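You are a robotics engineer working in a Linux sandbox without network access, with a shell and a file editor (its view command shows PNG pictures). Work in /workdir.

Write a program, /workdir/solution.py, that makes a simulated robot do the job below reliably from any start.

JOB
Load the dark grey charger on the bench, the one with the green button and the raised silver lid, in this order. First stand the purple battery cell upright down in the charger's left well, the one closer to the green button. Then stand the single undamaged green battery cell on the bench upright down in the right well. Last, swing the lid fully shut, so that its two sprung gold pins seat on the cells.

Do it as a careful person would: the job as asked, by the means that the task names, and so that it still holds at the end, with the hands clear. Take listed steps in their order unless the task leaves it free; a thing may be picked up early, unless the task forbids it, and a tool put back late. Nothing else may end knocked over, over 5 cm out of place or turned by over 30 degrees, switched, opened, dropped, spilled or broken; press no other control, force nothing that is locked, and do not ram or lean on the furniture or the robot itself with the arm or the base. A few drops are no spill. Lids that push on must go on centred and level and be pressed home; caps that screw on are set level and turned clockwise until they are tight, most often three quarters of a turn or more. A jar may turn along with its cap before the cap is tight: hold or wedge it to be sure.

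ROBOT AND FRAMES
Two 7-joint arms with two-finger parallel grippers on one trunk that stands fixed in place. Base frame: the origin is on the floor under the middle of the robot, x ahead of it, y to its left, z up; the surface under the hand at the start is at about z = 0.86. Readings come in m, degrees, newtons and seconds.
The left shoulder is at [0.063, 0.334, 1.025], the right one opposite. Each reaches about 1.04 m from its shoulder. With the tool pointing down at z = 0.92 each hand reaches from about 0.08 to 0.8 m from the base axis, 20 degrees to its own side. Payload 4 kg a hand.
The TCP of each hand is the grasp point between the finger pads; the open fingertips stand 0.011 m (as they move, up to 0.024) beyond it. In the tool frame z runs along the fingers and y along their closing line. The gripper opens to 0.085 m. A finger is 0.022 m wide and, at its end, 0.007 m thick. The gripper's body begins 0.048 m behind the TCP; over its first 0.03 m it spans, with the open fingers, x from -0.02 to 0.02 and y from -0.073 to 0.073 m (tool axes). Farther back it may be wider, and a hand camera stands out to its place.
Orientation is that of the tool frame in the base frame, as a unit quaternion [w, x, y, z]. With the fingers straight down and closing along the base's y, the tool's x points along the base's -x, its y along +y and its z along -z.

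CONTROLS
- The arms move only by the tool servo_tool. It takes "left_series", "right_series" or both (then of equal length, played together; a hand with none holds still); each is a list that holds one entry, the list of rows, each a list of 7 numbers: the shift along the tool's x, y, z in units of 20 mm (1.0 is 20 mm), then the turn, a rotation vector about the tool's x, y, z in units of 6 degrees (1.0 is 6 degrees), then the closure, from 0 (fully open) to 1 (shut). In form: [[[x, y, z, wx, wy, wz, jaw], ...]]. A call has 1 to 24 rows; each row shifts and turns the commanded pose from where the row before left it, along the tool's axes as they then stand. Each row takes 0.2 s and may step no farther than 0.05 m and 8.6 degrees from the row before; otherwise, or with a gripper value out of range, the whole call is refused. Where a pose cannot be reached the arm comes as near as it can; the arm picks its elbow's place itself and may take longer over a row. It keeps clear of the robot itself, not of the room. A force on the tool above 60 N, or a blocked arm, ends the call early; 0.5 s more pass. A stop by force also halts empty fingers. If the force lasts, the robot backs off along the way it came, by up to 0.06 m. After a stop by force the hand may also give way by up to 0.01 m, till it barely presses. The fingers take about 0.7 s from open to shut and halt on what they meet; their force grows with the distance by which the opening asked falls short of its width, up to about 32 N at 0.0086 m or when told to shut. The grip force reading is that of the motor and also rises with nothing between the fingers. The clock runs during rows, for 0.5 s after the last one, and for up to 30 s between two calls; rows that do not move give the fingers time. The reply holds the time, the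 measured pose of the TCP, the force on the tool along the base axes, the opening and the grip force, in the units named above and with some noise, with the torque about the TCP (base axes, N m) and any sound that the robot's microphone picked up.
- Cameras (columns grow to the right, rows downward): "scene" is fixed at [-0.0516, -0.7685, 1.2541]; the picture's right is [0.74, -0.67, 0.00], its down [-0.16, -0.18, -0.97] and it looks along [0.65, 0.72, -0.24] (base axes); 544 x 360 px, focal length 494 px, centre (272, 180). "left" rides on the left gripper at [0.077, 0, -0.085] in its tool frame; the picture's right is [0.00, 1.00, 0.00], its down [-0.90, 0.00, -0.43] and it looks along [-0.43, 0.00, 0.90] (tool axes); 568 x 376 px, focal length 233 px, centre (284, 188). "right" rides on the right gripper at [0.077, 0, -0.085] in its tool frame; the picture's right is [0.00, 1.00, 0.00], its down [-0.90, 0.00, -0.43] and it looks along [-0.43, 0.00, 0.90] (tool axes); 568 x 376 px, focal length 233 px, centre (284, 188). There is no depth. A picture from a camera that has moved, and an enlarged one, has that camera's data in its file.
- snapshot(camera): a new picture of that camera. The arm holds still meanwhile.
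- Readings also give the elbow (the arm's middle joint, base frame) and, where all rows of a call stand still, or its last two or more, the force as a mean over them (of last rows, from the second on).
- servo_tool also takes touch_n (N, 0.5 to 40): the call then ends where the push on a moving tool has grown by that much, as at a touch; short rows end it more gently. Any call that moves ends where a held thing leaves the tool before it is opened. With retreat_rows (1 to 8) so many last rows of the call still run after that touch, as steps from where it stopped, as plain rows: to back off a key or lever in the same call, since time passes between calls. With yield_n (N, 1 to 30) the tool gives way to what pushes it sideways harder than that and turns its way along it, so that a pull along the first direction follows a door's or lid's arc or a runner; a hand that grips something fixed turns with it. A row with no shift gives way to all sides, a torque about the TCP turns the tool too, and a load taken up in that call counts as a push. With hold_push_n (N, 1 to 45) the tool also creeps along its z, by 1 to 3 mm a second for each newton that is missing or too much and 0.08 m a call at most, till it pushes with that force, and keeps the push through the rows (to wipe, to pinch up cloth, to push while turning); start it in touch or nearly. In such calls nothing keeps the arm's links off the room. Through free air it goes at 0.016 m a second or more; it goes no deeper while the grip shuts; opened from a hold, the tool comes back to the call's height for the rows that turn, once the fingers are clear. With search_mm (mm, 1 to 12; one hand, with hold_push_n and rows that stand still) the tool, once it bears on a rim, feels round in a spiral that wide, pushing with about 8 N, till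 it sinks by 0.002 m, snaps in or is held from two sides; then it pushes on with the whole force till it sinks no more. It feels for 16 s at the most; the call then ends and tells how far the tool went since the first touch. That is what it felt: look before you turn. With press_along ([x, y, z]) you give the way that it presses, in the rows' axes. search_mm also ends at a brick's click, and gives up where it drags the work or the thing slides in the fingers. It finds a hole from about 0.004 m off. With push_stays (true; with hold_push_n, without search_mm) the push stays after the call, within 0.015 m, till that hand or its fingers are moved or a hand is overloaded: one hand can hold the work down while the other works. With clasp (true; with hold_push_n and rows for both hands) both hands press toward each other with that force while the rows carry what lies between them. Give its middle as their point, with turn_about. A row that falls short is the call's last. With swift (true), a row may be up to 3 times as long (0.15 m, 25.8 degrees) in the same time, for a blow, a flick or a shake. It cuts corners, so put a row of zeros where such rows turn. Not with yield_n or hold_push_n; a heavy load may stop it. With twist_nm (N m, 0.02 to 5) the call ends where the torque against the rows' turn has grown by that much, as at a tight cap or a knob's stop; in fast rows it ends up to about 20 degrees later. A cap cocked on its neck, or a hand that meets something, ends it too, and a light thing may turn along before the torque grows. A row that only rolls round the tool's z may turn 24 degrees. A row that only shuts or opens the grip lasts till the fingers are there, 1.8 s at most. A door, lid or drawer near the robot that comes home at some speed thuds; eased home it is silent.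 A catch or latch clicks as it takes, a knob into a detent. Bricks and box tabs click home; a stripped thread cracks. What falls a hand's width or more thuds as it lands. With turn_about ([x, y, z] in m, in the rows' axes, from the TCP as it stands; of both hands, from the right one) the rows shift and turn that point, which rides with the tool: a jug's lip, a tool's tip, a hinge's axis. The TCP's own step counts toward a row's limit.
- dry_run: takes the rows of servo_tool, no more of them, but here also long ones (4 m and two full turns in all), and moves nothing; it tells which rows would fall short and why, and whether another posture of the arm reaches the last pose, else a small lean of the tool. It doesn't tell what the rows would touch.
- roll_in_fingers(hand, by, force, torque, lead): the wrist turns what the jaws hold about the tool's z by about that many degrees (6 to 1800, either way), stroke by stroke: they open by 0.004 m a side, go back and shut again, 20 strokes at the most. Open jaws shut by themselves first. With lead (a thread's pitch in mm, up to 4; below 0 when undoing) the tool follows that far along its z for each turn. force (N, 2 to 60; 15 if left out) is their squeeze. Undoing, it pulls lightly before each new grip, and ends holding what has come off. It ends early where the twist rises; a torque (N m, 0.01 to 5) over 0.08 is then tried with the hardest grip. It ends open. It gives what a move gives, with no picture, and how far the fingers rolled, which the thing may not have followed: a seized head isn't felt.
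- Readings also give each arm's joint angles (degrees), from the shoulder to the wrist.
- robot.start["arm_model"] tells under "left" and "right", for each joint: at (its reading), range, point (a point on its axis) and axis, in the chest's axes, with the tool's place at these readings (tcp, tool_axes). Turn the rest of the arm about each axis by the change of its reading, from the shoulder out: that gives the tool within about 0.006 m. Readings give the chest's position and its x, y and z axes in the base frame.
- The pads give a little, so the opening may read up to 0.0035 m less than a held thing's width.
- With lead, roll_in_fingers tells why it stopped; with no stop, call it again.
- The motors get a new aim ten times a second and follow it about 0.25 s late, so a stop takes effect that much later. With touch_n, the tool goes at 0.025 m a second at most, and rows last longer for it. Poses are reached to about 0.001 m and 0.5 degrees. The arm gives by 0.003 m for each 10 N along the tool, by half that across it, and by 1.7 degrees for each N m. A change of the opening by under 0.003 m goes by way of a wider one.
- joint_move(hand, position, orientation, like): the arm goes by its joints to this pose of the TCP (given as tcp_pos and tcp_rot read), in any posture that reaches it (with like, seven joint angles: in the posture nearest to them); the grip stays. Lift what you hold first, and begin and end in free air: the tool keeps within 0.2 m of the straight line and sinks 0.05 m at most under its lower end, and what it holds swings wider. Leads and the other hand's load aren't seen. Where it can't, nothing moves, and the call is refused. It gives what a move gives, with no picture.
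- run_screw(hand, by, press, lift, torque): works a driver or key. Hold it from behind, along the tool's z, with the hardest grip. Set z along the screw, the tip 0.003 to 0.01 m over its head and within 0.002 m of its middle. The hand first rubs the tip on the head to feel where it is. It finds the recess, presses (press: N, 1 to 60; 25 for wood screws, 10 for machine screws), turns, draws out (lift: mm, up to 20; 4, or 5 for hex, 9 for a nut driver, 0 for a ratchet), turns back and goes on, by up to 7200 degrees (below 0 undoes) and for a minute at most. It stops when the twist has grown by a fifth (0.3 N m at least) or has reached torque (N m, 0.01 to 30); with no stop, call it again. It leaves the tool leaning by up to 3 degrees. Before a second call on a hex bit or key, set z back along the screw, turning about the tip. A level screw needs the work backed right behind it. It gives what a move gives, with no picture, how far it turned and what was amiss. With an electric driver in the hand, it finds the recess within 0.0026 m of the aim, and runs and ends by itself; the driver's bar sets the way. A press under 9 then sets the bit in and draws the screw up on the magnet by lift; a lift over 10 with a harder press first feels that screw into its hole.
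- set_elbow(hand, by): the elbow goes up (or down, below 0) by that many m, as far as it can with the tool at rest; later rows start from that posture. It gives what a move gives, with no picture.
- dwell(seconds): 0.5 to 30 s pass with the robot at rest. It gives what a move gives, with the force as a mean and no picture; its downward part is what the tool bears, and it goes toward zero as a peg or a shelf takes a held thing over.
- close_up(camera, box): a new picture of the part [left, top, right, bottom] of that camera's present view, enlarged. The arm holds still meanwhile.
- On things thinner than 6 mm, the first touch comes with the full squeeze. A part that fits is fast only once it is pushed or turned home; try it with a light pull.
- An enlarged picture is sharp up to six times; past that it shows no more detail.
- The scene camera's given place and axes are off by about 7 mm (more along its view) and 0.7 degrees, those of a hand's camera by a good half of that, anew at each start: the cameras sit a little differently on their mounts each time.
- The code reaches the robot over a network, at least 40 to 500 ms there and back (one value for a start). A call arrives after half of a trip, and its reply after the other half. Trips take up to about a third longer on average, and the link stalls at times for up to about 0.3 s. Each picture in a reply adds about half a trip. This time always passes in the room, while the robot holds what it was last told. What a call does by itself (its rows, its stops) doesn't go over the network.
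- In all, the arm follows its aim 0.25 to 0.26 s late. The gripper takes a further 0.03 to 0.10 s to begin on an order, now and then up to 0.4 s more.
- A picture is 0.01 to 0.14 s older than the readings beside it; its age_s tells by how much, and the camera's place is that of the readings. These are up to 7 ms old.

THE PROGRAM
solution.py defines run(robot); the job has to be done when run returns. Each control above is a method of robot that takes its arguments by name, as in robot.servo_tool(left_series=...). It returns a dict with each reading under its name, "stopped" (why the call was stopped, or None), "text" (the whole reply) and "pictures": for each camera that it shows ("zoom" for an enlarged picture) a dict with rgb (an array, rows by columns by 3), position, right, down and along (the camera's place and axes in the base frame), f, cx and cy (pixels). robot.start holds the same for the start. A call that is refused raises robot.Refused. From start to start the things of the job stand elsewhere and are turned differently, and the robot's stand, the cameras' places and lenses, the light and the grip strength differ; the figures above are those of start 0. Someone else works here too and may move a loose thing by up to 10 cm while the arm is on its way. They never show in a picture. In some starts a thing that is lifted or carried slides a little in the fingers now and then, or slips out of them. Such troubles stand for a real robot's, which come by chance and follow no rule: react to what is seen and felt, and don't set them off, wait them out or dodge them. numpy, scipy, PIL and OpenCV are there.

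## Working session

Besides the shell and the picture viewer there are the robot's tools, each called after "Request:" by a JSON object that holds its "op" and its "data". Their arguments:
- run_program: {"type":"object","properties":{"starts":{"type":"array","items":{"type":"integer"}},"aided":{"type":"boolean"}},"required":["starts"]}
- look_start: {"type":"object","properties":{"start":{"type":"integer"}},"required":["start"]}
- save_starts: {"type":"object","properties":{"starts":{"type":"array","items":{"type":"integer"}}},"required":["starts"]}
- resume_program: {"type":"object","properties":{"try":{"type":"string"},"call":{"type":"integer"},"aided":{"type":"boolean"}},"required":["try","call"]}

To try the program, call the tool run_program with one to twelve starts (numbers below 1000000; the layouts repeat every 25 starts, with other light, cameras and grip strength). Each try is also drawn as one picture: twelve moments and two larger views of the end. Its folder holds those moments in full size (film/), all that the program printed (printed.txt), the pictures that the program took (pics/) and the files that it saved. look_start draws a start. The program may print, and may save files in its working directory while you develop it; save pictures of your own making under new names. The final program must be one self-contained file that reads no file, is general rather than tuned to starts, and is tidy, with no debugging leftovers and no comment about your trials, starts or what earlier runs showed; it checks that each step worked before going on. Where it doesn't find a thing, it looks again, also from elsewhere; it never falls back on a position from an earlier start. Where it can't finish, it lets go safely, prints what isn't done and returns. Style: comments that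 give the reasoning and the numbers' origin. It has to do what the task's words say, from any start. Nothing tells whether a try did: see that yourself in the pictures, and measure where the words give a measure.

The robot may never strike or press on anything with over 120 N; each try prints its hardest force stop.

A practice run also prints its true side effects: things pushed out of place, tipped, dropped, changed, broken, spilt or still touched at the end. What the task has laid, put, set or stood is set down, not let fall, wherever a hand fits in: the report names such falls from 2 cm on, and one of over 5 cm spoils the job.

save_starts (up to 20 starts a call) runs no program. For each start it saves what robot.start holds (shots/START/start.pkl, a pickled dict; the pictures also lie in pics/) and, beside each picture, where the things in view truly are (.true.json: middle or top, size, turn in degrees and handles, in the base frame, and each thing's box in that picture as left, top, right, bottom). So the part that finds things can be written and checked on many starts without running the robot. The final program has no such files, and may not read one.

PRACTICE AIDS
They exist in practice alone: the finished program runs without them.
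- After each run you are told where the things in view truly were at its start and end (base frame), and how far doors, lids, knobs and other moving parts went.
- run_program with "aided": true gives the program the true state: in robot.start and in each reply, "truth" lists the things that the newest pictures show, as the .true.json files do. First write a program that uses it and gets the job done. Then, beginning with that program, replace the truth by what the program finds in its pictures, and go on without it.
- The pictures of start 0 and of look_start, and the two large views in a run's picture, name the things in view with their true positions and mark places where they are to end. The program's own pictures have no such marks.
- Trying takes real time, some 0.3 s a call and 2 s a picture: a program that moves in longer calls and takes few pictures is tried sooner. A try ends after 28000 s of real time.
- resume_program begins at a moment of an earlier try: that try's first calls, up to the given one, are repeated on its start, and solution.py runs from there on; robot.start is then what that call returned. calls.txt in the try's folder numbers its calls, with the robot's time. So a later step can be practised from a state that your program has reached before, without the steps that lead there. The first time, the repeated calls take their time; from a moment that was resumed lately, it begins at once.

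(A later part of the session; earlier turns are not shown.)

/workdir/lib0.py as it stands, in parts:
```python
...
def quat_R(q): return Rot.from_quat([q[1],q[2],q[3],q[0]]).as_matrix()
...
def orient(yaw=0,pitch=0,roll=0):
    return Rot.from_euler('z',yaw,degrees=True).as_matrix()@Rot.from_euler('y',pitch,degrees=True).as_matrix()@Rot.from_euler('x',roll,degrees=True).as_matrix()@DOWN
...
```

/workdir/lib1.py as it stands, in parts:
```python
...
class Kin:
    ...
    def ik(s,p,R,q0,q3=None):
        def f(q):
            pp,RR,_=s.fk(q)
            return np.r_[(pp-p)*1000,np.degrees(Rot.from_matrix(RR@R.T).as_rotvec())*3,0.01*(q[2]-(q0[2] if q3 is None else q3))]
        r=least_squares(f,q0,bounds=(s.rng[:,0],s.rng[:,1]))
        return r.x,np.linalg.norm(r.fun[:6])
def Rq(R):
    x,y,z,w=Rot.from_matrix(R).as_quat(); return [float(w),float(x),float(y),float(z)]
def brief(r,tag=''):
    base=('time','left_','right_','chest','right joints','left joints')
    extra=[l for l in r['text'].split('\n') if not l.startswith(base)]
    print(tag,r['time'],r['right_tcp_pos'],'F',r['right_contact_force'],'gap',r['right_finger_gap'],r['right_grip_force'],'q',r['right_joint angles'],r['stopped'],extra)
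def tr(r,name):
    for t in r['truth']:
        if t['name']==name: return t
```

```bash
cd /workdir; cut -c1-330 runs/005_start5/printed.txt | head -60;  python3 - <<'E'
import pickle, numpy as np
from PIL import Image, ImageDraw
S=pickle.load(open('runs/005_start5/explore.pkl','rb'))
print([s[0] for s in S])
S=[s for s in S if s[0] not in('s','up')][:12]
M=Image.new('RGB',(568*3,376*4))
for i,(t,c,l,T) in enumerate(S):
    im=Image.fromarray(c['rgb']); ImageDraw.Draw(im).text((5,5),t,fill=(255,0,0)); M.paste(im,((i%3)*568,(i//3)*376))
M.save('pics/m1.png')
E
```

```text
time: 3.6
left_tcp_pos: [0.3297, 0.4503, 1.1801]
left_tcp_rot: [-0.001, -0.499, 0.866, 0.002]
left_contact_force: [0.4, 0.9, 0.4]
left_wrist_torque: [0.0, -0.02, 0.01]
left_finger_gap: 0.0852
left_grip_force: 0.1
left_joint angles: [-23.6, -2.1, 0.5, 84.0, 0.2, 98.2, 144.2]
left_elbow: [0.0464, 0.3317, 1.4469]
right_tcp_pos: [0.3871, -0.2486, 1.1782]
right_tcp_rot: [0.001, 0.001, 1.0, 0.0]
right_contact_force: [0.1, -0.7, -0.2]
right_wrist_torque: [0.01, 0.0, 0.0]
right_finger_gap: 0.0851
right_grip_force: 0.1
right_joint angles: [129.8, -30.2, 72.4, 80.2, 30.2, 107.2, 129.8]
right_elbow: [0.2015, -0.4811, 1.3927]
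chest position: [0.0002, 0.0002, 1.0247]
chest axes: [[1.0, 0.0, 0.0], [0.0, 1.0, 0.0], [0.0, 0.0, 1.0]]
[ 17.201    9.6527 -25.      85.9713  16.6777  72.1402 135.3068] 4.819287397683052e-13
jm 9.7 [0.4499, -0.1001, 1.1201] F [0.4, 0.3, -0.3] gap 0.0851 0.0 q [16.9, 9.6, -25.1, 86.1, 16.4, 71.9, 135.6] None []
zero 10.7 [0.45, -0.1002, 1.12] F [0.4, -0.3, -0.7] gap 0.0851 0.1 q [16.9, 9.6, -25.0, 86.1, 16.4, 71.9, 135.7] None []
zero 11.7 [0.45, -0.1002, 1.12] F [-0.4, -0.4, 0.8] gap 0.0851 0.0 q [16.9, 9.6, -25.0, 86.1, 16.4, 71.9, 135.7] None []
zero 12.7 [0.45, -0.1002, 1.12] F [-0.9, 0.2, 0.0] gap 0.0851 0.1 q [16.9, 9.6, -25.0, 86.1, 16.4, 71.9, 135.7] None []
0.5mm 13.7 [0.4494, -0.0996, 1.1197] F [-0.5, -0.7, 0.1] gap 0.0851 0.2 q [17.0, 9.6, -25.1, 86.1, 16.5, 72.0, 135.5] None []
0.5mm 14.7 [0.4494, -0.0996, 1.1196] F [0.3, 0.4, 0.3] gap 0.0851 0.0 q [17.0, 9.6, -25.1, 86.1, 16.5, 72.0, 135.5] None []
0.5mm 15.7 [0.4498, -0.0981, 1.1208] F [0.1, 0.8, 0.0] gap 0.0851 0.0 q [17.2, 9.8, -25.1, 85.7, 16.6, 72.2, 135.3] None []
above 18.4 [0.4285, 0.0465, 0.9998] F [-0.8, 0.1, 0.3] gap 0.047 0.0 q [37.4, 26.8, -25.6, 86.1, 30.5, 63.6, 107.8] None []
  err [-0.5 -0.9  2.1] 20.1 [0.4285, 0.0431, 0.9241] F [-0.6, 0.7, 1.1] gap 0.047 0.0 q [38.0, 30.8, -23.5, 94.8, 35.0, 51.6, 101.6] None []
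  err [ 0.4 -0.9 -0.1] 21.2 [0.4294, 0.0431, 0.9219] F [-0.8, 0.5, 0.0] gap 0.047 0.0 q [37.9, 31.1, -23.4, 94.8, 35.1, 51.3, 101.5] None []
close 23.2 [0.4298, 0.0444, 0.9217] F [0.9, 0.9, 1.4] gap 0.0182 31.5 q [38.5, 31.3, -23.2, 94.6, 35.5, 51.6, 101.1] None []
lift 25.1 [0.4284, 0.0439, 1.034] F [1.0, 0.6, -0.8] gap 0.0182 31.9 q [36.1, 25.1, -27.2, 82.3, 28.9, 68.5, 110.2] None []
{'name': 'purple battery cell', 'centre': [0.427, 0.044, 1.006], 'size': [0.018, 0.018, 0.065], 'yaw': -175.0, 'tilt': 0, 'foot_top_z': [0.973, 1.039]}
over 27.8 [0.6312, -0.1046, 1.0382] F [0.0, 0.6, -0.7] gap 0.0182 31.9 q [10.8, 33.3, -26.5, 68.4, 25.5, 66.7, 141.1] None []
{'name': 'purple battery cell', 'centre': [0.631, -0.105, 1.009], 'size': [0.018, 0.018, 0.065], 'yaw': -175.0, 'tilt': 0, 'foot_top_z': [0.976, 1.041]}
  err [ 0.  -1.3 -0.1] 29.5 [0.63, -0.1063, 0.9699] F [-0.3, 0.6, 0.6] gap 0.0182 32.1 q [11.7, 35.6, -23.5, 77.0, 26.8, 56.3, 138.5] None []
  err [-1.  -0.3 -0.7] 30.5 [0.629, -0.1053, 0.9693] F [0.4, 0.4, -0.6] gap 0.0182 32.1 q [12.1, 35.7, -23.3, 76.8, 26.8, 56.6, 137.9] None []
  err [ 0.7 -0.9  0.1] 31.5 [0.6307, -0.1059, 0.9701] F [0.0, -0.3, -0.5] gap 0.0182 31.5 q [11.8, 35.5, -23.3, 77.1, 26.8, 55.9, 137.9] None []
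{'name': 'purple battery cell', 'centre': [0.63, -0.106, 0.941], 'size': [0.018, 0.018, 0.065], 'yaw': -175.0, 'tilt': 0, 'foot_top_z': [0.908, 0.973]}
ins 33.7 [0.6314, -0.1051, 0.9618] F [-0.7, -0.4, 1.3] gap 0.0182 31.6 q [12.0, 36.0, -23.1, 77.9, 27.4, 54.7, 137.3] stopped in row 4 (right hand): the force on the tool changed by as much as was asked; the commanded pose now lies on the row's line, as far along as the tool got ["stopped in row 4 (right hand): the force on the 
{'name': 'purple battery cell', 'centre': [0.632, -0.105, 0.932], 'size': [0.018, 0.018, 0.065], 'yaw': -175.0, 'tilt': 0, 'foot_top_z': [0.9, 0.965]}
open 35.7 [0.6315, -0.1051, 0.9618] F [-0.7, 0.1, 0.3] gap 0.0266 0.0 q [12.0, 36.3, -23.3, 77.3, 27.3, 55.4, 138.0] None ['heard: thud']
{'name': 'purple battery cell', 'centre': [0.512, -0.108, 0.869], 'size': [0.018, 0.018, 0.065], 'yaw': 94.0, 'tilt': 90, 'foot_top_z': [0.858, 0.881]}
up 37.5 [0.6316, -0.106, 1.0629] F [0.6, 0.2, -0.2] gap 0.0266 0.1 q [11.6, 32.8, -25.7, 64.4, 24.3, 71.0, 143.4] None []
{'name': 'purple battery cell', 'centre': [0.512, -0.108, 0.869], 'size': [0.018, 0.018, 0.065], 'yaw': 94.0, 'tilt': 90, 'foot_top_z': [0.858, 0.881]}
home 39.8 [0.4505, -0.1003, 1.1194] F [-0.2, -0.9, -0.2] gap 0.0266 0.1 q [13.1, 10.4, -30.6, 85.9, 18.6, 72.5, 133.5] None []
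above 42.1 [0.4351, -0.1138, 1.0054] F [0.3, 1.1, 0.6] gap 0.0468 0.1 q [12.8, 11.9, -29.5, 105.8, 22.5, 52.0, 126.6] None []
  err [-3.6 -2.2 -2.1] 44.0 [0.4304, -0.1182, 0.9199] F [0.2, -0.6, 0.5] gap 0.0468 0.1 q [16.7, 18.3, -25.8, 116.1, 32.5, 37.7, 115.4] None []
  err [ 0.9  0.7 -0.2] 45.1 [0.4349, -0.1153, 0.9218] F [0.4, -0.3, 0.2] gap 0.0468 0.0 q [16.7, 18.8, -25.9, 115.0, 32.3, 38.4, 115.8] None []
close 47.1 [0.434, -0.1162, 0.922] F [0.6, -0.4, 0.6] gap 0.0185 31.7 q [17.5, 18.6, -25.5, 115.3, 33.1, 38.5, 114.5] None []
lift 48.9 [0.4315, -0.1153, 1.0383] F [-0.3, -0.8, 0.0] gap 0.0185 32.2 q [10.6, 9.3, -31.2, 102.3, 19.6, 57.0, 130.0] None []
{'name': 'green battery cell', 'centre': [0.431, -0.115, 1.008], 'size': [0.018, 0.018, 0.065], 'yaw': 178.0, 'tilt': 0, 'foot_top_z': [0.976, 1.041]}
over 51.5 [0.6324, -0.1449, 1.0318] F [-0.5, 0.8, -0.9] gap 0.0185 31.8 q [6.8, 31.4, -25.1, 72.3, 23.1, 63.9, 145.7] None []
{'name': 'green battery cell', 'centre': [0.632, -0.146, 1.002], 'size': [0.018, 0.018, 0.065], 'yaw': 178.0, 'tilt': 0, 'foot_top_z': [0.969, 1.034]}
  err [-1.1  0.2 -0.8] 53.1 [0.6289, -0.1448, 0.9692] F [-0.3, 0.3, 0.9] gap 0.0185 32.3 q [7.1, 33.5, -23.8, 80.8, 25.7, 53.8, 141.8] None []
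  err [ 0.1  1.1 -0.9] 54.3 [0.6301, -0.1439, 0.9691] F [0.1, 1.3, -0.7] gap 0.0185 31.8 q [7.2, 33.8, -23.8, 80.3, 25.7, 54.2, 141.9] None []
  err [-0.1  0.8  0.3] 55.2 [0.6299, -0.1442, 0.9703] F [0.4, -0.5, -0.7] gap 0.0185 31.6 q [7.1, 33.7, -23.8, 80.2, 25.6, 54.3, 142.0] None []
{'name': 'green battery cell', 'centre': [0.629, -0.144, 0.941], 'size': [0.018, 0.018, 0.065], 'yaw': 178.0, 'tilt': 0, 'foot_top_z': [0.909, 0.974]}
ins 58.9 [0.631, -0.1457, 0.934] F [-0.6, -0.2, -0.2] gap 0.0185 31.7 q [7.3, 35.6, -22.8, 84.2, 27.5, 48.4, 139.8] stopped in row 11 (right hand): the force on the tool changed by as much as was asked; the commanded pose now lies on the row's line, as far along as the tool got ["stopped in row 11 (right hand): the force on the 
{'name': 'green battery cell', 'centre': [0.63, -0.146, 0.905], 'size': [0.018, 0.018, 0.065], 'yaw': 178.0, 'tilt': 0, 'foot_top_z': [0.872, 0.937]}
['s', 's', 'above', 'at', 'closed', 'lift', 'over', 'mouth', 'in', 'open', 'up', 's', 's', 'above', 'at', 'closed', 'lift', 'over', 'mouth', 'in', 'open', 'up']
```

View /workdir/pics/m1.png

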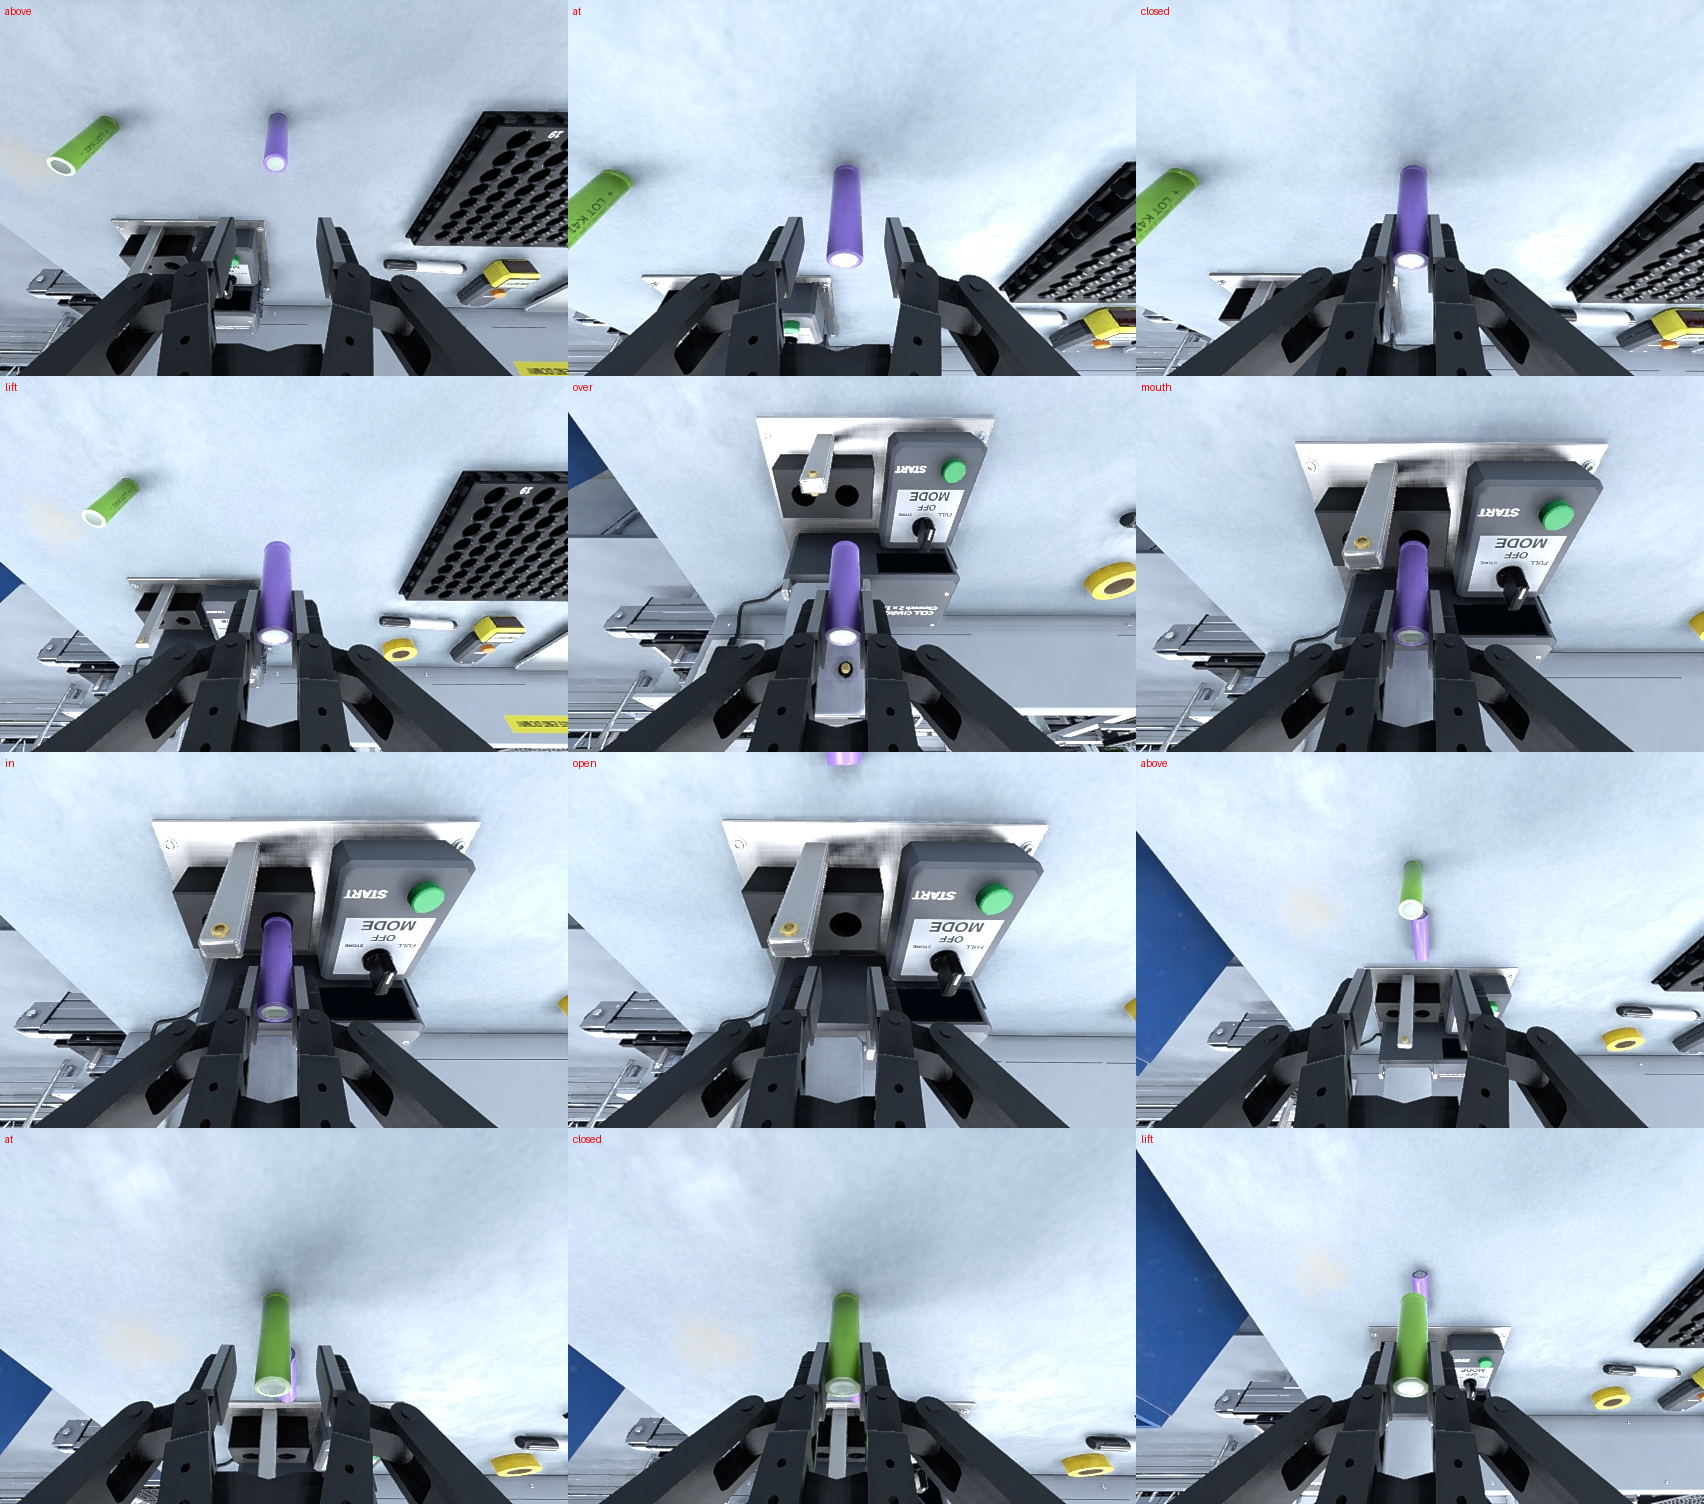

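```bash
cd /workdir; cat > lib2.py <<'E'
class Arm2:
    def __init__(s,robot,hand):
        s.r=robot; s.h=hand; s.jaw=0.; s.K=Kin(robot.start,hand); s.take(robot.start); s.sync()
    def take(s,r):
        s.last=r; s.p=np.array(r[s.h+'_tcp_pos']); s.R=quat_R(r[s.h+'_tcp_rot']); s.q=np.array(r[s.h+'_joint angles']); return r
    def sync(s): s.cp,s.cR=s.p.copy(),s.R.copy()
    def jm(s,p,R,like):
        q,e=s.K.ik(np.array(p),R,np.array(like,float))
        s.take(s.r.joint_move(hand=s.h,position=list(map(float,p)),orientation=Rq(R),like=q.tolist())); s.cp,s.cR=np.array(p,float),R; return s.last
    def path(s,poses,jaw=None,still=0,**kw):
        if jaw is not None: s.jaw=jaw
        rows=[]
        for p,R in poses:
            rows.append([float(v) for v in (*(s.cR.T@(p-s.cp)/0.02),*(np.degrees(Rot.from_matrix(s.cR.T@R).as_rotvec())/6),s.jaw)]); s.cp,s.cR=p,R
        rows+=[[0.]*6+[s.jaw]]*still
        for i in range(0,len(rows),24):
            r=s.take(s.r.servo_tool(**{s.h+'_series':[rows[i:i+24]]},**kw))
            if r['stopped'] or 'out of reach' in r['text']: s.sync(); break
        return s.last
    def go(s,p,R=None,step=0.04,**kw):
        R=s.cR if R is None else R; p=np.array(p,float)
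        rv=Rot.from_matrix(s.cR.T@R).as_rotvec()
        n=max(1,int(np.ceil(max(np.linalg.norm(p-s.cp)/step,np.degrees(np.linalg.norm(rv))/8))))
        return s.path([(s.cp+(p-s.cp)*i/n,s.cR@Rot.from_rotvec(rv*i/n).as_matrix()) for i in range(1,n+1)],**kw)
E
cat lib0.py lib1.py lib2.py > solution.py; cat >> solution.py <<'E'
def run(robot):
    T={t['name']:t for t in robot.start['truth']}
    W=(np.array(T['left charger well']['top'])+T['right charger well']['top'])/2
    a=Arm2(robot,'right'); l=Arm2(robot,'left')
    l.jm([0.33,0.45,1.18],orient(60),[-20,10,0,80,0,90,140.])
    R=orient(0,-18)
    home=np.array([0.45,-0.1,1.12])
    a.jm(home,R,[0,30,-25,80,20,60,140.])
    shots=[]
    def snap(tag):
        r=robot.snapshot(camera='right'); shots.append((tag,r['pictures']['right'],a.last,r['truth'])); return r
    def err(tag):
        print(tag,'err',((a.p-a.cp)*1000).round(1),np.degrees(Rot.from_matrix(a.R@a.cR.T).as_rotvec()).round(2),'F',a.last['right_contact_force'],a.last['stopped'] and 'STOP')
    for name,well in (('purple battery cell',0.02),('green battery cell',-0.02)):
        c=np.array(T[name]['centre'])
        g=np.array([c[0],c[1],0.921])
        a.go(g+[0,0,0.08],R,jaw=0.5); err('above')
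        a.go(a.cp,still=3); err('still')
        a.go(g,R,step=0.015); err('at')
        a.go(g,R,jaw=1.0); err('closed'); snap('closed')
        off=a.p-[c[0],c[1],0.86]; off[1]=0
        a.go(g+[0,0,0.115],R); err('lift')
        t=np.array([W[0],W[1]+well,0.90])+off
        a.go(t+[0,0,0.075],R); err('over')
        a.go(t+[0,0,0.01],R,step=0.01); err('low')
        for k in range(4):
            a.go(a.cp-[0,0,0.002]); err('creep')
        for k in range(6):
            e=t-a.p; e[2]=0
            print('   miss',(e*1000).round(1))
            if np.linalg.norm(e)<0.0007: break
            a.go(a.cp+0.7*e); 
        for k in range(4):
            r=a.go([a.cp[0],a.cp[1],t[2]-0.032],step=0.003,touch_n=3); print('ins',((a.p-t)*1000).round(1),r['right_contact_force'])
            if a.p[2]<t[2]-0.02: break
            e=t-a.p; e[2]=0.003
            a.go(a.cp+e)
        else: return
        a.go(a.cp,jaw=0.68); print(tr(snap('open'),name))
        a.go(a.p+[0,0,0.1],R)
        a.go(home,R)
    piv=np.array([W[0]+0.074,W[1],0.951])
    def G(A,r=0.094,n=0.015):
        A=np.radians(A); return piv+r*np.array([-np.cos(A),0,np.sin(A)])+n*np.array([np.sin(A),0,np.cos(A)])
    R=orient(0,-40)
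    a.go(G(100)-R[:,2]*0.07,R,jaw=0); err('pre'); snap('prelid')
    a.go(G(100),R,step=0.01,touch_n=5); err('atlid'); snap('atlid')
    brief(a.go(G(100),R,jaw=0.2),'j'); 
    for j in (0.24,0.27):
        brief(a.go(G(100),R,jaw=j),'j')
    print(tr(snap('grip'),'charger lid'))
    for A0 in (100,90,80,70):
        brief(a.path([(G(A),R) for A in np.linspace(A0-2.5,A0-10,4)],still=2),'arc'); print(A0-10,tr(snap('arc'),'charger lid')['now'])
    brief(a.go(a.cp,jaw=0.0,still=3),'rel'); print(tr(snap('rel'),'charger lid')['now'])
    brief(a.go(a.cp,still=10),'rel'); print(tr(snap('rel'),'charger lid')['now'])
    pickle.dump(shots,open('explore.pkl','wb'))
E
```

```text
(no output)
```

Request:
{"op": "run_program", "data": {"starts": [9], "aided": true}}

```text
start 9: the program ran to its end; ended at 46 s after 23 calls; force stops 0; side effects: purple cell is still touched; picture: runs/006_start9/film.png
truly, at the start (base frame, m): purple battery cell middle [0.666, 0.115, 0.892], turned -111.0 degrees; left charger well top [0.73, -0.055, 0.872], turned 180.0 degrees; green battery cell middle [0.625, -0.061, 0.892], turned 149.0 degrees; right charger well top [0.73, -0.095, 0.872], turned 180.0 degrees; charger lid middle [0.817, -0.075, 1.004], turned to 100.0 degrees (shut 0.0, open 100.0); module tray middle [0.562, 0.41, 0.87], turned 180.0 degrees
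truly, at the end (base frame, m): purple battery cell middle [0.729, -0.055, 0.935], turned -111.0 degrees; left charger well top [0.73, -0.055, 0.872], turned 180.0 degrees; green battery cell middle [0.625, -0.061, 0.892], turned 149.0 degrees; right charger well top [0.73, -0.095, 0.872], turned 180.0 degrees; charger lid middle [0.817, -0.075, 1.004], turned to 100.0 degrees (shut 0.0, open 100.0); charger mode switch middle [0.762, 0.021, 0.912], turned to 0.0 degrees (shut -60.0, open 60.0); charger start button middle [0.705, 0.034, 0.904], slid to -0.0 (shut 0.0, open 0.004); cell charger cord middle [0.92, -0.189, 0.875]; marker pen middle [0.73, 0.2, 0.869], turned -96.0 degrees; cell charger plug middle [0.967, -0.23, 0.955], turned -90.0 degrees; insulating tape middle [0.83, 0.2, 0.869], turned 180.0 degrees; module tray middle [0.562, 0.41, 0.87], turned 180.0 degrees; scan button middle [0.782, 0.34, 0.89], slid to -0.0 (shut 0.0, open 0.004); code reader middle [0.788, 0.34, 0.876], turned 180.0 degrees
truly, parts that move: charger lid turns from 0 (shut) to 100 (open) degrees: 100 at the start, 100 to 100 on the way, 100 at the end; charger start button slides from 0 (shut) to 4 (open) mm: -0 at the start, -0 to -0 on the way, -0 at the end; charger mode switch turns from -60 (shut) to 60 (open) degrees: 0 at the start, 0 to 0 on the way, 0 at the end; scan button slides from 0 (shut) to 4 (open) mm: -0 at the start, -0 to -0 on the way, -0 at the end; kitchen scale tare button slides from 0 (shut) to 2 (open) mm: -0 at the start, -0 to -0 on the way, -0 at the end
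above err [-1.8 -3.  -0.4] [ 0.15  0.17 -0.21] F [0.0, -0.6, 0.7] None
still err [-1.6 -3.2 -0.9] [ 0.15  0.17 -0.21] F [0.3, 0.1, -0.5] None
at err [0.4 0.4 0. ] [ 0.15  0.05 -0.21] F [-0.6, -0.2, 0.3] None
closed err [ 0.4  0.2 -0.7] [ 0.15  0.05 -0.21] F [1.0, 0.6, 0.8] None
lift err [0. 0. 0.] [0. 0. 0.] F [-0.5, 0.7, -0.6] None
over err [0.3 3.8 1.1] [-0.05  0.05  0.34] F [0.6, 0.2, 0.5] None
low err [-0.1  1.6 -0.1] [-0.05  0.05  0.34] F [0.7, 0.0, -1.1] None
creep err [ 0.3  2.9 -0.2] [-0.05  0.05  0.34] F [-0.2, 0.4, -0.8] None
creep err [-0.4  2.9  0.9] [-0.05  0.05  0.34] F [0.6, 0.3, -0.6] None
creep err [-1.3  2.5  0.3] [-0.05  0.05  0.34] F [-0.1, -0.2, 0.1] None
creep err [-1.4  2.6  0. ] [-0.05  0.05  0.34] F [-0.2, 0.5, -0.3] None
   miss [ 1.4 -2.6  0. ]
   miss [-0.1 -0.4  0. ]
ins [ 0.7  0.5 -0.1] [-0.2, 0.0, 0.0]
ins [0.8 0.2 0.1] [-0.3, -1.2, 1.0]
ins [-1.5 -0.2 -0.1] [0.2, -0.2, -0.5]
ins [ 0.8 -0.3  0. ] [0.7, 0.1, 0.6]
```

```bash
cd /workdir; cat lib0.py lib1.py lib2.py > solution.py; cat >> solution.py <<'E'
def run(robot):
    W=np.array([0.73,-0.075,0.872])
    a=Arm2(robot,'right'); a.jaw=1.0
    def snap(tag):
        r=robot.snapshot(camera='right'); return r
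    print(tr(snap('s'),'purple battery cell'))
    a.go(a.cp+[0.004,0.001,-0.002]); brief(a.last,'pre')
    down=(a.R.T@[0,0,-1]).tolist()
    r=a.take(robot.servo_tool(right_series=[[[0,0,0,0,0,0,1]]*5],hold_push_n=6,search_mm=5,press_along=down)); a.sync(); brief(r,'search')
    print(tr(snap('s'),'purple battery cell'))
    a.go(a.cp+[0,0,0.018],still=3); brief(a.last,'up')
    for ax in (0,1):
        for sg in (1,-1):
            for k in range(10):
                d=np.zeros(3); d[ax]=sg*0.0005
                a.go(a.cp+d,still=4); f=a.last['right_contact_force']
                print(ax,sg,a.p,f,a.last['right_wrist_torque'])
                if abs(f[ax])>1.5: break
            print(tr(snap('s'),'purple battery cell'))
        d=np.zeros(3); d[ax]=0.0015; a.go(a.cp+d)
E
```

```text
(no output)
```

Request:
{"op": "resume_program", "data": {"try": "006_start9", "call": 23, "aided": true}}

```text
start 9: the program ran to its end; ended at 80 s after 21 calls; force stops 0; side effects: purple cell is still touched; picture: runs/007_start9/film.png
truly, at the start (base frame, m): purple battery cell middle [0.666, 0.115, 0.892], turned -111.0 degrees; left charger well top [0.73, -0.055, 0.872], turned 180.0 degrees; green battery cell middle [0.625, -0.061, 0.892], turned 149.0 degrees; right charger well top [0.73, -0.095, 0.872], turned 180.0 degrees; charger lid middle [0.817, -0.075, 1.004], turned to 100.0 degrees (shut 0.0, open 100.0); module tray middle [0.562, 0.41, 0.87], turned 180.0 degrees
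truly, at the end (base frame, m): purple battery cell middle [0.731, -0.054, 0.921], turned -111.0 degrees; left charger well top [0.73, -0.055, 0.872], turned 180.0 degrees; green battery cell middle [0.625, -0.061, 0.892], turned 149.0 degrees; right charger well top [0.73, -0.095, 0.872], turned 180.0 degrees; charger lid middle [0.817, -0.075, 1.004], turned to 100.0 degrees (shut 0.0, open 100.0); charger mode switch middle [0.762, 0.021, 0.912], turned to 0.0 degrees (shut -60.0, open 60.0); charger start button middle [0.705, 0.034, 0.904], slid to -0.0 (shut 0.0, open 0.004); cell charger cord middle [0.92, -0.189, 0.875]; marker pen middle [0.73, 0.2, 0.869], turned -96.0 degrees; insulating tape middle [0.83, 0.2, 0.869], turned 180.0 degrees; cell charger plug middle [0.967, -0.23, 0.955], turned -90.0 degrees; module tray middle [0.562, 0.41, 0.87], turned 180.0 degrees; scan button middle [0.782, 0.34, 0.89], slid to -0.0 (shut 0.0, open 0.004); code reader middle [0.788, 0.34, 0.876], turned 180.0 degrees
truly, parts that move: charger lid turns from 0 (shut) to 100 (open) degrees: 100 at the start, 100 to 100 on the way, 100 at the end; charger start button slides from 0 (shut) to 4 (open) mm: -0 at the start, -0 to -0 on the way, -0 at the end; charger mode switch turns from -60 (shut) to 60 (open) degrees: 0 at the start, 0 to 0 on the way, 0 at the end; scan button slides from 0 (shut) to 4 (open) mm: -0 at the start, -0 to -0 on the way, -0 at the end; kitchen scale tare button slides from 0 (shut) to 2 (open) mm: -0 at the start, -0 to -0 on the way, -0 at the end
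{'name': 'purple battery cell', 'centre': [0.73, -0.055, 0.935], 'size': [0.018, 0.018, 0.065], 'yaw': -111.0, 'tilt': 0, 'foot_top_z': [0.903, 0.968]}
pre 47.6 [0.7334, -0.0537, 0.961] F [0.7, 0.2, -1.4] gap 0.0186 26.2 q [20.8, 52.0, -13.5, 44.4, 20.2, 69.1, 147.9] None []
search 57.3 [0.7295, -0.0547, 0.9324] F [-0.8, 0.3, 0.8] gap 0.0186 25.8 q [21.4, 52.0, -12.7, 49.9, 22.0, 63.9, 145.3] stopped in row 5 (right hand): it sank and bears again, or is held from two sides; the commanded pose is now the measured one ['the right tool went since the first touch: [-0.0042, -0.0009, -0.0277]', 'stopped in row 5 (right hand): it sank and bears again, or is held from two sides; the commanded pose is now the measured one']
{'name': 'purple battery cell', 'centre': [0.73, -0.055, 0.905], 'size': [0.018, 0.018, 0.065], 'yaw': -111.0, 'tilt': 2, 'foot_top_z': [0.872, 0.938]}
up 59.2 [0.7295, -0.0545, 0.9506] F [-0.2, 0.2, -1.1] gap 0.0186 26.1 q [21.5, 51.4, -13.0, 47.8, 21.8, 66.5, 146.0] None []
0 1 [ 0.7301 -0.0537  0.9506] [-0.7, -0.4, 0.5] [0.02, 0.03, 0.0]
0 1 [ 0.7301 -0.0538  0.9505] [-0.9, -0.4, -0.2] [0.03, 0.0, -0.02]
0 1 [ 0.7304 -0.0542  0.9504] [-1.3, 0.9, -0.1] [0.05, 0.11, 0.02]
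0 1 [ 0.7306 -0.0542  0.9502] [-2.5, 0.4, 0.5] [0.01, 0.2, 0.01]
{'name': 'purple battery cell', 'centre': [0.73, -0.055, 0.922], 'size': [0.018, 0.018, 0.065], 'yaw': -111.0, 'tilt': 1, 'foot_top_z': [0.89, 0.955]}
0 -1 [ 0.7305 -0.0546  0.9501] [-1.8, 0.8, -0.1] [0.02, 0.18, 0.02]
{'name': 'purple battery cell', 'centre': [0.73, -0.055, 0.922], 'size': [0.018, 0.018, 0.065], 'yaw': -111.0, 'tilt': 1, 'foot_top_z': [0.889, 0.955]}
1 1 [ 0.7306 -0.0547  0.9499] [-2.7, 0.3, -0.1] [0.0, 0.17, 0.0]
1 1 [ 0.7309 -0.0543  0.9493] [-4.5, -0.9, -0.2] [-0.07, 0.22, 0.0]
1 1 [ 0.7308 -0.0535  0.9492] [-3.6, -1.1, 1.1] [-0.04, 0.17, -0.02]
1 1 [ 0.7311 -0.0532  0.9492] [-4.5, -2.0, 0.7] [-0.14, 0.25, 0.0]
{'name': 'purple battery cell', 'centre': [0.731, -0.054, 0.921], 'size': [0.018, 0.018, 0.065], 'yaw': -111.0, 'tilt': 2, 'foot_top_z': [0.889, 0.954]}
1 -1 [ 0.7312 -0.0533  0.9492] [-4.7, -2.2, -1.1] [-0.1, 0.22, -0.04]
{'name': 'purple battery cell', 'centre': [0.731, -0.054, 0.921], 'size': [0.018, 0.018, 0.065], 'yaw': -111.0, 'tilt': 2, 'foot_top_z': [0.889, 0.954]}
```

```bash
cd /workdir; python3 - <<'E'
s=open('runs/006_start9/solution.py').read()
i=s.index("        a.go(t+[0,0,0.01],R,step=0.01)"); j=s.index("        a.go(a.cp,jaw=0.68)")
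s=s[:i]+'''        a.go(t+[0,0,0.004],R,step=0.01); err('low')
        e=t-a.p; e[2]=0; a.go(a.cp+e)
        r=a.go([a.cp[0],a.cp[1],t[2]-0.032],step=0.003,touch_n=3); print('ins',((a.p-t)*1000).round(1),r['right_contact_force'])
        if a.p[2]>t[2]-0.02:
            down=(a.R.T@[0,0,-1]).tolist()
            r=a.take(robot.servo_tool(right_series=[[[0,0,0,0,0,0,1]]*5],hold_push_n=5,search_mm=5,press_along=down)); a.sync(); brief(r,'search')
        print(tr(snap('in'),name))
'''+s[j:]
open('solution.py','w').write(s)
E
```

```text
(no output)
```

Request:
{"op": "run_program", "data": {"starts": [9], "aided": true}}

```text
start 9: the program ran to its end; ended at 98 s after 53 calls; force stops 0; side effects: none; picture: runs/008_start9/film.png
truly, at the start (base frame, m): purple battery cell middle [0.666, 0.115, 0.892], turned -111.0 degrees; left charger well top [0.73, -0.055, 0.872], turned 180.0 degrees; green battery cell middle [0.625, -0.061, 0.892], turned 149.0 degrees; right charger well top [0.73, -0.095, 0.872], turned 180.0 degrees; charger lid middle [0.817, -0.075, 1.004], turned to 100.0 degrees (shut 0.0, open 100.0); module tray middle [0.562, 0.41, 0.87], turned 180.0 degrees
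truly, at the end (base frame, m): purple battery cell middle [0.731, -0.055, 0.904], turned -111.0 degrees; left charger well top [0.73, -0.055, 0.872], turned 180.0 degrees; green battery cell middle [0.731, -0.096, 0.904], turned 149.0 degrees; right charger well top [0.73, -0.095, 0.872], turned 180.0 degrees; charger lid middle [0.779, -0.075, 1.0], turned to 59.7 degrees (shut 0.0, open 100.0); charger right contact pin middle [0.757, -0.095, 1.009], slid to -0.0 (shut 0.0, open 0.004); charger left contact pin middle [0.757, -0.055, 1.009], slid to -0.0 (shut 0.0, open 0.004); charger mode switch middle [0.762, 0.021, 0.912], turned to 0.0 degrees (shut -60.0, open 60.0); charger start button middle [0.705, 0.034, 0.904], slid to -0.0 (shut 0.0, open 0.004); cell charger cord middle [0.92, -0.189, 0.875]; cell charger plug middle [0.967, -0.23, 0.955], turned -90.0 degrees; marker pen middle [0.73, 0.2, 0.869], turned -96.0 degrees; insulating tape middle [0.83, 0.2, 0.869], turned 180.0 degrees; module tray middle [0.562, 0.41, 0.87], turned 180.0 degrees; scan button middle [0.782, 0.34, 0.89], slid to -0.0 (shut 0.0, open 0.004); code reader middle [0.788, 0.34, 0.876], turned 180.0 degrees
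truly, parts that move: charger lid turns from 0 (shut) to 100 (open) degrees: 100 at the start, 59.7 to 100 on the way, 59.7 at the end; charger start button slides from 0 (shut) to 4 (open) mm: -0 at the start, -0 to -0 on the way, -0 at the end; charger mode switch turns from -60 (shut) to 60 (open) degrees: 0 at the start, 0 to 0 on the way, 0 at the end; scan button slides from 0 (shut) to 4 (open) mm: -0 at the start, -0 to -0 on the way, -0 at the end; kitchen scale tare button slides from 0 (shut) to 2 (open) mm: -0 at the start, -0 to -0 on the way, -0 at the end; charger left contact pin slides from 0 (shut) to 4 (open) mm: -0 at the start, -0 to -0 on the way, -0 at the end; charger right contact pin slides from 0 (shut) to 4 (open) mm: -0 at the start, -0 to -0 on the way, -0 at the end
'name': 'purple battery cell', 'centre': [0.731, -0.055, 0.904], 'size': [0.018, 0.018, 0.065], 'yaw': -111.0, 'tilt': 0, 'foot_top_z': [0.872, 0.937]}
above err [ 2.1  0.8 -1. ] [ 0.02  0.05 -0.11] F [1.4, -0.7, 1.6] None
still err [ 0.7  1.6 -0.9] [ 0.13 -0.06 -0.1 ] F [-0.2, -0.8, 0.3] None
at err [ 0.4  0.6 -1. ] [ 0.11 -0.06  0.02] F [-0.6, 0.6, 0.8] None
closed err [ 0.2  0.4 -0.8] [ 0.11 -0.06  0.02] F [-0.4, 0.0, -0.1] None
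lift err [-1.  -1.1  0.9] [ 0.13  0.05 -0.1 ] F [0.6, -0.1, -0.1] None
over err [-1.8  0.4  0.8] [0.23 0.05 0.04] F [0.3, 1.1, -2.1] None
low err [-0.8  1.2  0.2] [-0.    0.05 -0.  ] F [-0.1, -0.4, -0.8] None
ins [  0.4  -1.  -28.1] [0.5, 0.2, 1.4]
{'name': 'green battery cell', 'centre': [0.731, -0.096, 0.905], 'size': [0.018, 0.018, 0.065], 'yaw': 149.0, 'tilt': 0, 'foot_top_z': [0.872, 0.937]}
{'name': 'green battery cell', 'centre': [0.731, -0.096, 0.904], 'size': [0.018, 0.018, 0.065], 'yaw': 149.0, 'tilt': 0, 'foot_top_z': [0.872, 0.937]}
pre err [-2.7  3.3  3.5] [-0.18  0.23 -0.19] F [-0.5, 0.3, -0.2] None
atlid err [0.9 1.2 0.4] [-0.18  0.27 -0.19] F [-0.3, -0.6, -0.8] None
j 78.5 [0.8358, -0.0754, 1.0426] F [-0.4, -2.3, 0.3] gap 0.0697 3.7 q [19.6, 50.0, -12.6, 43.9, 32.6, 53.1, 143.1] None []
j 79.7 [0.8357, -0.0755, 1.0426] F [0.2, -3.8, 0.2] gap 0.0697 12.3 q [19.6, 50.0, -12.6, 43.9, 32.6, 53.1, 143.2] None []
j 81.2 [0.8357, -0.0755, 1.0426] F [0.9, -3.4, 0.5] gap 0.0697 20.3 q [19.7, 49.7, -12.4, 44.6, 32.8, 52.4, 142.6] None []
{'name': 'charger lid', 'centre': [0.817, -0.075, 1.004], 'handles': [[0.853, -0.075, 1.038]], 'moves': 'turns', 'axis': [0.0, 1.0, 0.0], 'pivot': [0.804, -0.075, 0.951], 'now': 100.0, 'shut_open': [0.0, 100.0]}
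arc 83.5 [0.8192, -0.0755, 1.0456] F [2.6, -1.6, -0.7] gap 0.0697 15.5 q [20.4, 47.0, -11.6, 49.4, 33.7, 51.0, 140.4] None []
90 89.8
arc 85.8 [0.8034, -0.0754, 1.0456] F [1.5, -1.9, -1.3] gap 0.0697 15.0 q [20.8, 44.6, -11.2, 54.0, 34.2, 49.4, 138.3] None []
80 80.3
arc 88.1 [0.7868, -0.0754, 1.0432] F [2.7, -2.9, -2.8] gap 0.0697 15.3 q [21.2, 42.2, -10.7, 59.0, 34.9, 47.4, 136.0] None []
70 70.2
arc 90.5 [0.7705, -0.0755, 1.0376] F [2.1, -3.9, -3.6] gap 0.0697 15.4 q [21.9, 40.1, -9.9, 63.8, 35.7, 45.1, 133.4] None []
60 59.9
rel 94.2 [0.7703, -0.0755, 1.0364] F [-0.1, 0.5, 1.3] gap 0.0853 0.1 q [21.5, 40.0, -10.3, 64.3, 35.7, 44.5, 133.9] None []
59.7
rel 97.6 [0.7703, -0.0754, 1.0366] F [0.4, 0.1, 0.1] gap 0.0853 0.1 q [21.5, 40.0, -10.3, 64.3, 35.7, 44.5, 133.9] None []
59.7
```

```bash
cd /workdir; cat lib0.py lib1.py lib2.py > solution.py; cat >> solution.py <<'E'
def run(robot):
    W=np.array([0.73,-0.075,0.872])
    a=Arm2(robot,'right')
    shots=[]
    def snap(tag):
        r=robot.snapshot(camera='right'); shots.append((tag,r['pictures']['right'],a.last,r['truth'])); return r
    piv=np.array([W[0]+0.074,W[1],0.951])
    def G(A,r=0.094,n=0.015):
        A=np.radians(A); return piv+r*np.array([-np.cos(A),0,np.sin(A)])+n*np.array([np.sin(A),0,np.cos(A)])
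    R=orient(0,-40)
    def lid(tag):
        r=snap(tag); print('   lid',tr(r,'charger lid')['now'],[ (t['now']) for t in r['truth'] if 'pin' in t['name']])
    a.go(G(60),R,jaw=0.26); brief(a.last)
    for A0,A1 in ((60,30),(30,15),(15,10),(10,7),(7,5),(5,3),(3,1),(1,-1),(-1,-3),(-3,-5)):
        brief(a.path([(G(A),R) for A in np.linspace(A0,A1,int((A0-A1)/2.5)+2)[1:]],still=3),'arc %d'%A1); lid('arc%d'%A1)
    brief(a.go(a.cp,jaw=0.0,still=3),'rel'); lid('rel')
    a.go(a.cp-R[:,2]*0.08); lid('back')
    a.go([W[0]-0.0,W[1],1.06],orient(0,-18)); lid('view')
    pickle.dump(shots,open('explore.pkl','wb'))
E
```

```text
(no output)
```

Request:
{"op": "resume_program", "data": {"try": "008_start9", "call": 53, "aided": true}}

```text
start 9: the program ran to its end; ended at 130 s after 27 calls; force stops 0; side effects: none; picture: runs/009_start9/film.png
truly, at the start (base frame, m): purple battery cell middle [0.666, 0.115, 0.892], turned -111.0 degrees; left charger well top [0.73, -0.055, 0.872], turned 180.0 degrees; green battery cell middle [0.625, -0.061, 0.892], turned 149.0 degrees; right charger well top [0.73, -0.095, 0.872], turned 180.0 degrees; charger lid middle [0.817, -0.075, 1.004], turned to 100.0 degrees (shut 0.0, open 100.0); module tray middle [0.562, 0.41, 0.87], turned 180.0 degrees
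truly, at the end (base frame, m): purple battery cell middle [0.73, -0.055, 0.904], turned -111.0 degrees; left charger well top [0.73, -0.055, 0.872], turned 180.0 degrees; green battery cell middle [0.731, -0.096, 0.904], turned 149.0 degrees; right charger well top [0.73, -0.095, 0.872], turned 180.0 degrees; charger lid middle [0.749, -0.075, 0.958], turned to 3.5 degrees (shut 0.0, open 100.0); charger mode switch middle [0.762, 0.021, 0.912], turned to 0.0 degrees (shut -60.0, open 60.0); charger start button middle [0.705, 0.034, 0.904], slid to -0.0 (shut 0.0, open 0.004); cell charger cord middle [0.92, -0.189, 0.875]; cell charger plug middle [0.967, -0.23, 0.955], turned -90.0 degrees; marker pen middle [0.73, 0.2, 0.869], turned -96.0 degrees; insulating tape middle [0.83, 0.2, 0.869], turned 180.0 degrees; module tray middle [0.562, 0.41, 0.87], turned 180.0 degrees
truly, parts that move: charger lid turns from 0 (shut) to 100 (open) degrees: 100 at the start, 2 to 100 on the way, 3.5 at the end; charger start button slides from 0 (shut) to 4 (open) mm: -0 at the start, -0 to -0 on the way, -0 at the end; charger mode switch turns from -60 (shut) to 60 (open) degrees: 0 at the start, 0 to 0 on the way, 0 at the end; scan button slides from 0 (shut) to 4 (open) mm: -0 at the start, -0 to -0 on the way, -0 at the end; kitchen scale tare button slides from 0 (shut) to 2 (open) mm: -0 at the start, -0 to -0 on the way, -0 at the end; charger right contact pin slides from 0 (shut) to 4 (open) mm: -0 at the start, -0 to -0 on the way, -0 at the end; charger left contact pin slides from 0 (shut) to 4 (open) mm: -0 at the start, -0 to -0 on the way, -0 at the end
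 99.5 [0.7709, -0.0753, 1.0397] F [2.1, -0.6, -0.1] gap 0.0699 16.2 q [20.8, 39.9, -11.1, 63.8, 34.9, 44.7, 134.9] None []
arc 30 103.4 [0.7353, -0.0756, 1.0149] F [7.0, -1.9, 0.5] gap 0.0699 15.5 q [23.7, 36.1, -7.7, 75.6, 38.8, 37.5, 126.5] None []
   lid 33.9 [-0.0, -0.0]
arc 15 106.5 [0.7229, -0.0753, 0.9952] F [9.9, -1.5, -0.6] gap 0.0699 15.3 q [25.1, 35.6, -5.8, 80.4, 41.0, 33.6, 122.6] None []
   lid 19.7 [-0.0, -0.0]
arc 10 108.9 [0.72, -0.0752, 0.9886] F [9.7, -1.9, 0.0] gap 0.0699 16.0 q [25.7, 35.6, -5.1, 81.8, 41.8, 32.3, 121.3] None []
   lid 15.2 [-0.0, -0.0]
arc 7 111.0 [0.7182, -0.0754, 0.9846] F [10.6, -2.1, -0.2] gap 0.0699 15.7 q [26.0, 35.7, -4.8, 82.4, 42.2, 31.8, 120.6] None []
   lid 12.5 [-0.0, -0.0]
arc 5 113.0 [0.7169, -0.0753, 0.9814] F [6.4, -4.1, 0.3] gap 0.0699 15.5 q [26.2, 35.8, -4.4, 82.8, 42.5, 31.4, 120.0] None []
   lid 10.2 [-0.0, -0.0]
arc 3 115.0 [0.7156, -0.0752, 0.979] F [6.6, -2.3, -0.7] gap 0.0699 15.6 q [26.4, 35.8, -4.2, 83.3, 42.7, 31.0, 119.7] None []
   lid 8.5 [-0.0, -0.0]
arc 1 116.9 [0.7144, -0.075, 0.9753] F [2.7, -2.4, -0.3] gap 0.0699 15.7 q [26.6, 36.0, -4.0, 83.6, 42.9, 30.6, 119.3] None []
   lid 6.1 [-0.0, -0.0]
arc -1 118.9 [0.7135, -0.0752, 0.9721] F [3.6, -3.8, 0.6] gap 0.0699 15.6 q [26.9, 36.0, -3.5, 84.2, 43.4, 29.9, 118.5] None []
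   lid 4.0 [-0.0, -0.0]
arc -3 120.9 [0.7132, -0.0752, 0.97] F [4.6, -3.1, 0.1] gap 0.0699 15.6 q [27.1, 36.1, -3.3, 84.5, 43.7, 29.6, 118.1] None []
   lid 2.6 [-0.0, -0.0]
arc -5 122.8 [0.7126, -0.0754, 0.9687] F [4.8, -5.3, 2.4] gap 0.0699 15.2 q [27.4, 36.1, -2.9, 84.8, 44.1, 29.3, 117.6] None []
   lid 2.0 [-0.0, -0.0]
rel 125.4 [0.7125, -0.0752, 0.9689] F [-0.8, -0.8, 0.7] gap 0.0853 0.0 q [27.5, 36.1, -2.7, 84.9, 44.3, 29.1, 117.3] None []
   lid 3.5 [-0.0, -0.0]
   lid 3.5 []
   lid 3.5 []
```

```bash
cd /workdir; cat lib0.py lib1.py lib2.py > solution.py; cat >> solution.py <<'E'
def run(robot):
    W=np.array([0.73,-0.075,0.872])
    a=Arm2(robot,'right')
    shots=[]
    def snap(tag):
        r=robot.snapshot(camera='right'); shots.append((tag,r['pictures']['right'],a.last,r['truth'])); return r
    piv=np.array([W[0]+0.074,W[1],0.951])
    def G(A,r=0.094,n=0.015):
        A=np.radians(A); return piv+r*np.array([-np.cos(A),0,np.sin(A)])+n*np.array([np.sin(A),0,np.cos(A)])
    R=orient(0,-40)
    def lid(tag):
        r=snap(tag); print('   lid',tr(r,'charger lid')['now'],[ (t['now']) for t in r['truth'] if 'pin' in t['name']],'err',((a.p-a.cp)*1000).round(1),'T',a.last['right_wrist_torque'])
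    a.go(G(60),R,jaw=0.215); brief(a.last); lid('grip')
    for A0,A1 in ((60,30),(30,15)):
        brief(a.path([(G(A),R) for A in np.linspace(A0,A1,int((A0-A1)/2.5)+2)[1:]],still=3),'arc %d'%A1); lid('arc%d'%A1)
    brief(a.go(a.cp,jaw=0.0,still=3),'rel'); lid('rel')
    a.go(a.cp-R[:,2]*0.06); lid('back')
    R=orient(0,-18)
    tip=lambda A: G(A,n=0.033)-R[:,2]*(0.004+0.024)
    a.go(tip(25),R,jaw=1.0); lid('above')
    for A0,A1 in ((25,12),(12,6),(6,3),(3,1),(1,0),(0,-1),(-1,-2),(-2,-3),(-3,-4),(-4,-5),(-5,-6)):
        brief(a.path([(tip(A),R) for A in np.linspace(A0,A1,int((A0-A1)/2.5)+2)[1:]],still=3),'press %d'%A1); lid('press%d'%A1)
        if a.last['right_contact_force'][2]>25: break
    a.go(a.cp+[0,0,0.06],jaw=0); lid('end')
    pickle.dump(shots,open('explore.pkl','wb'))
E
```

```text
(no output)
```

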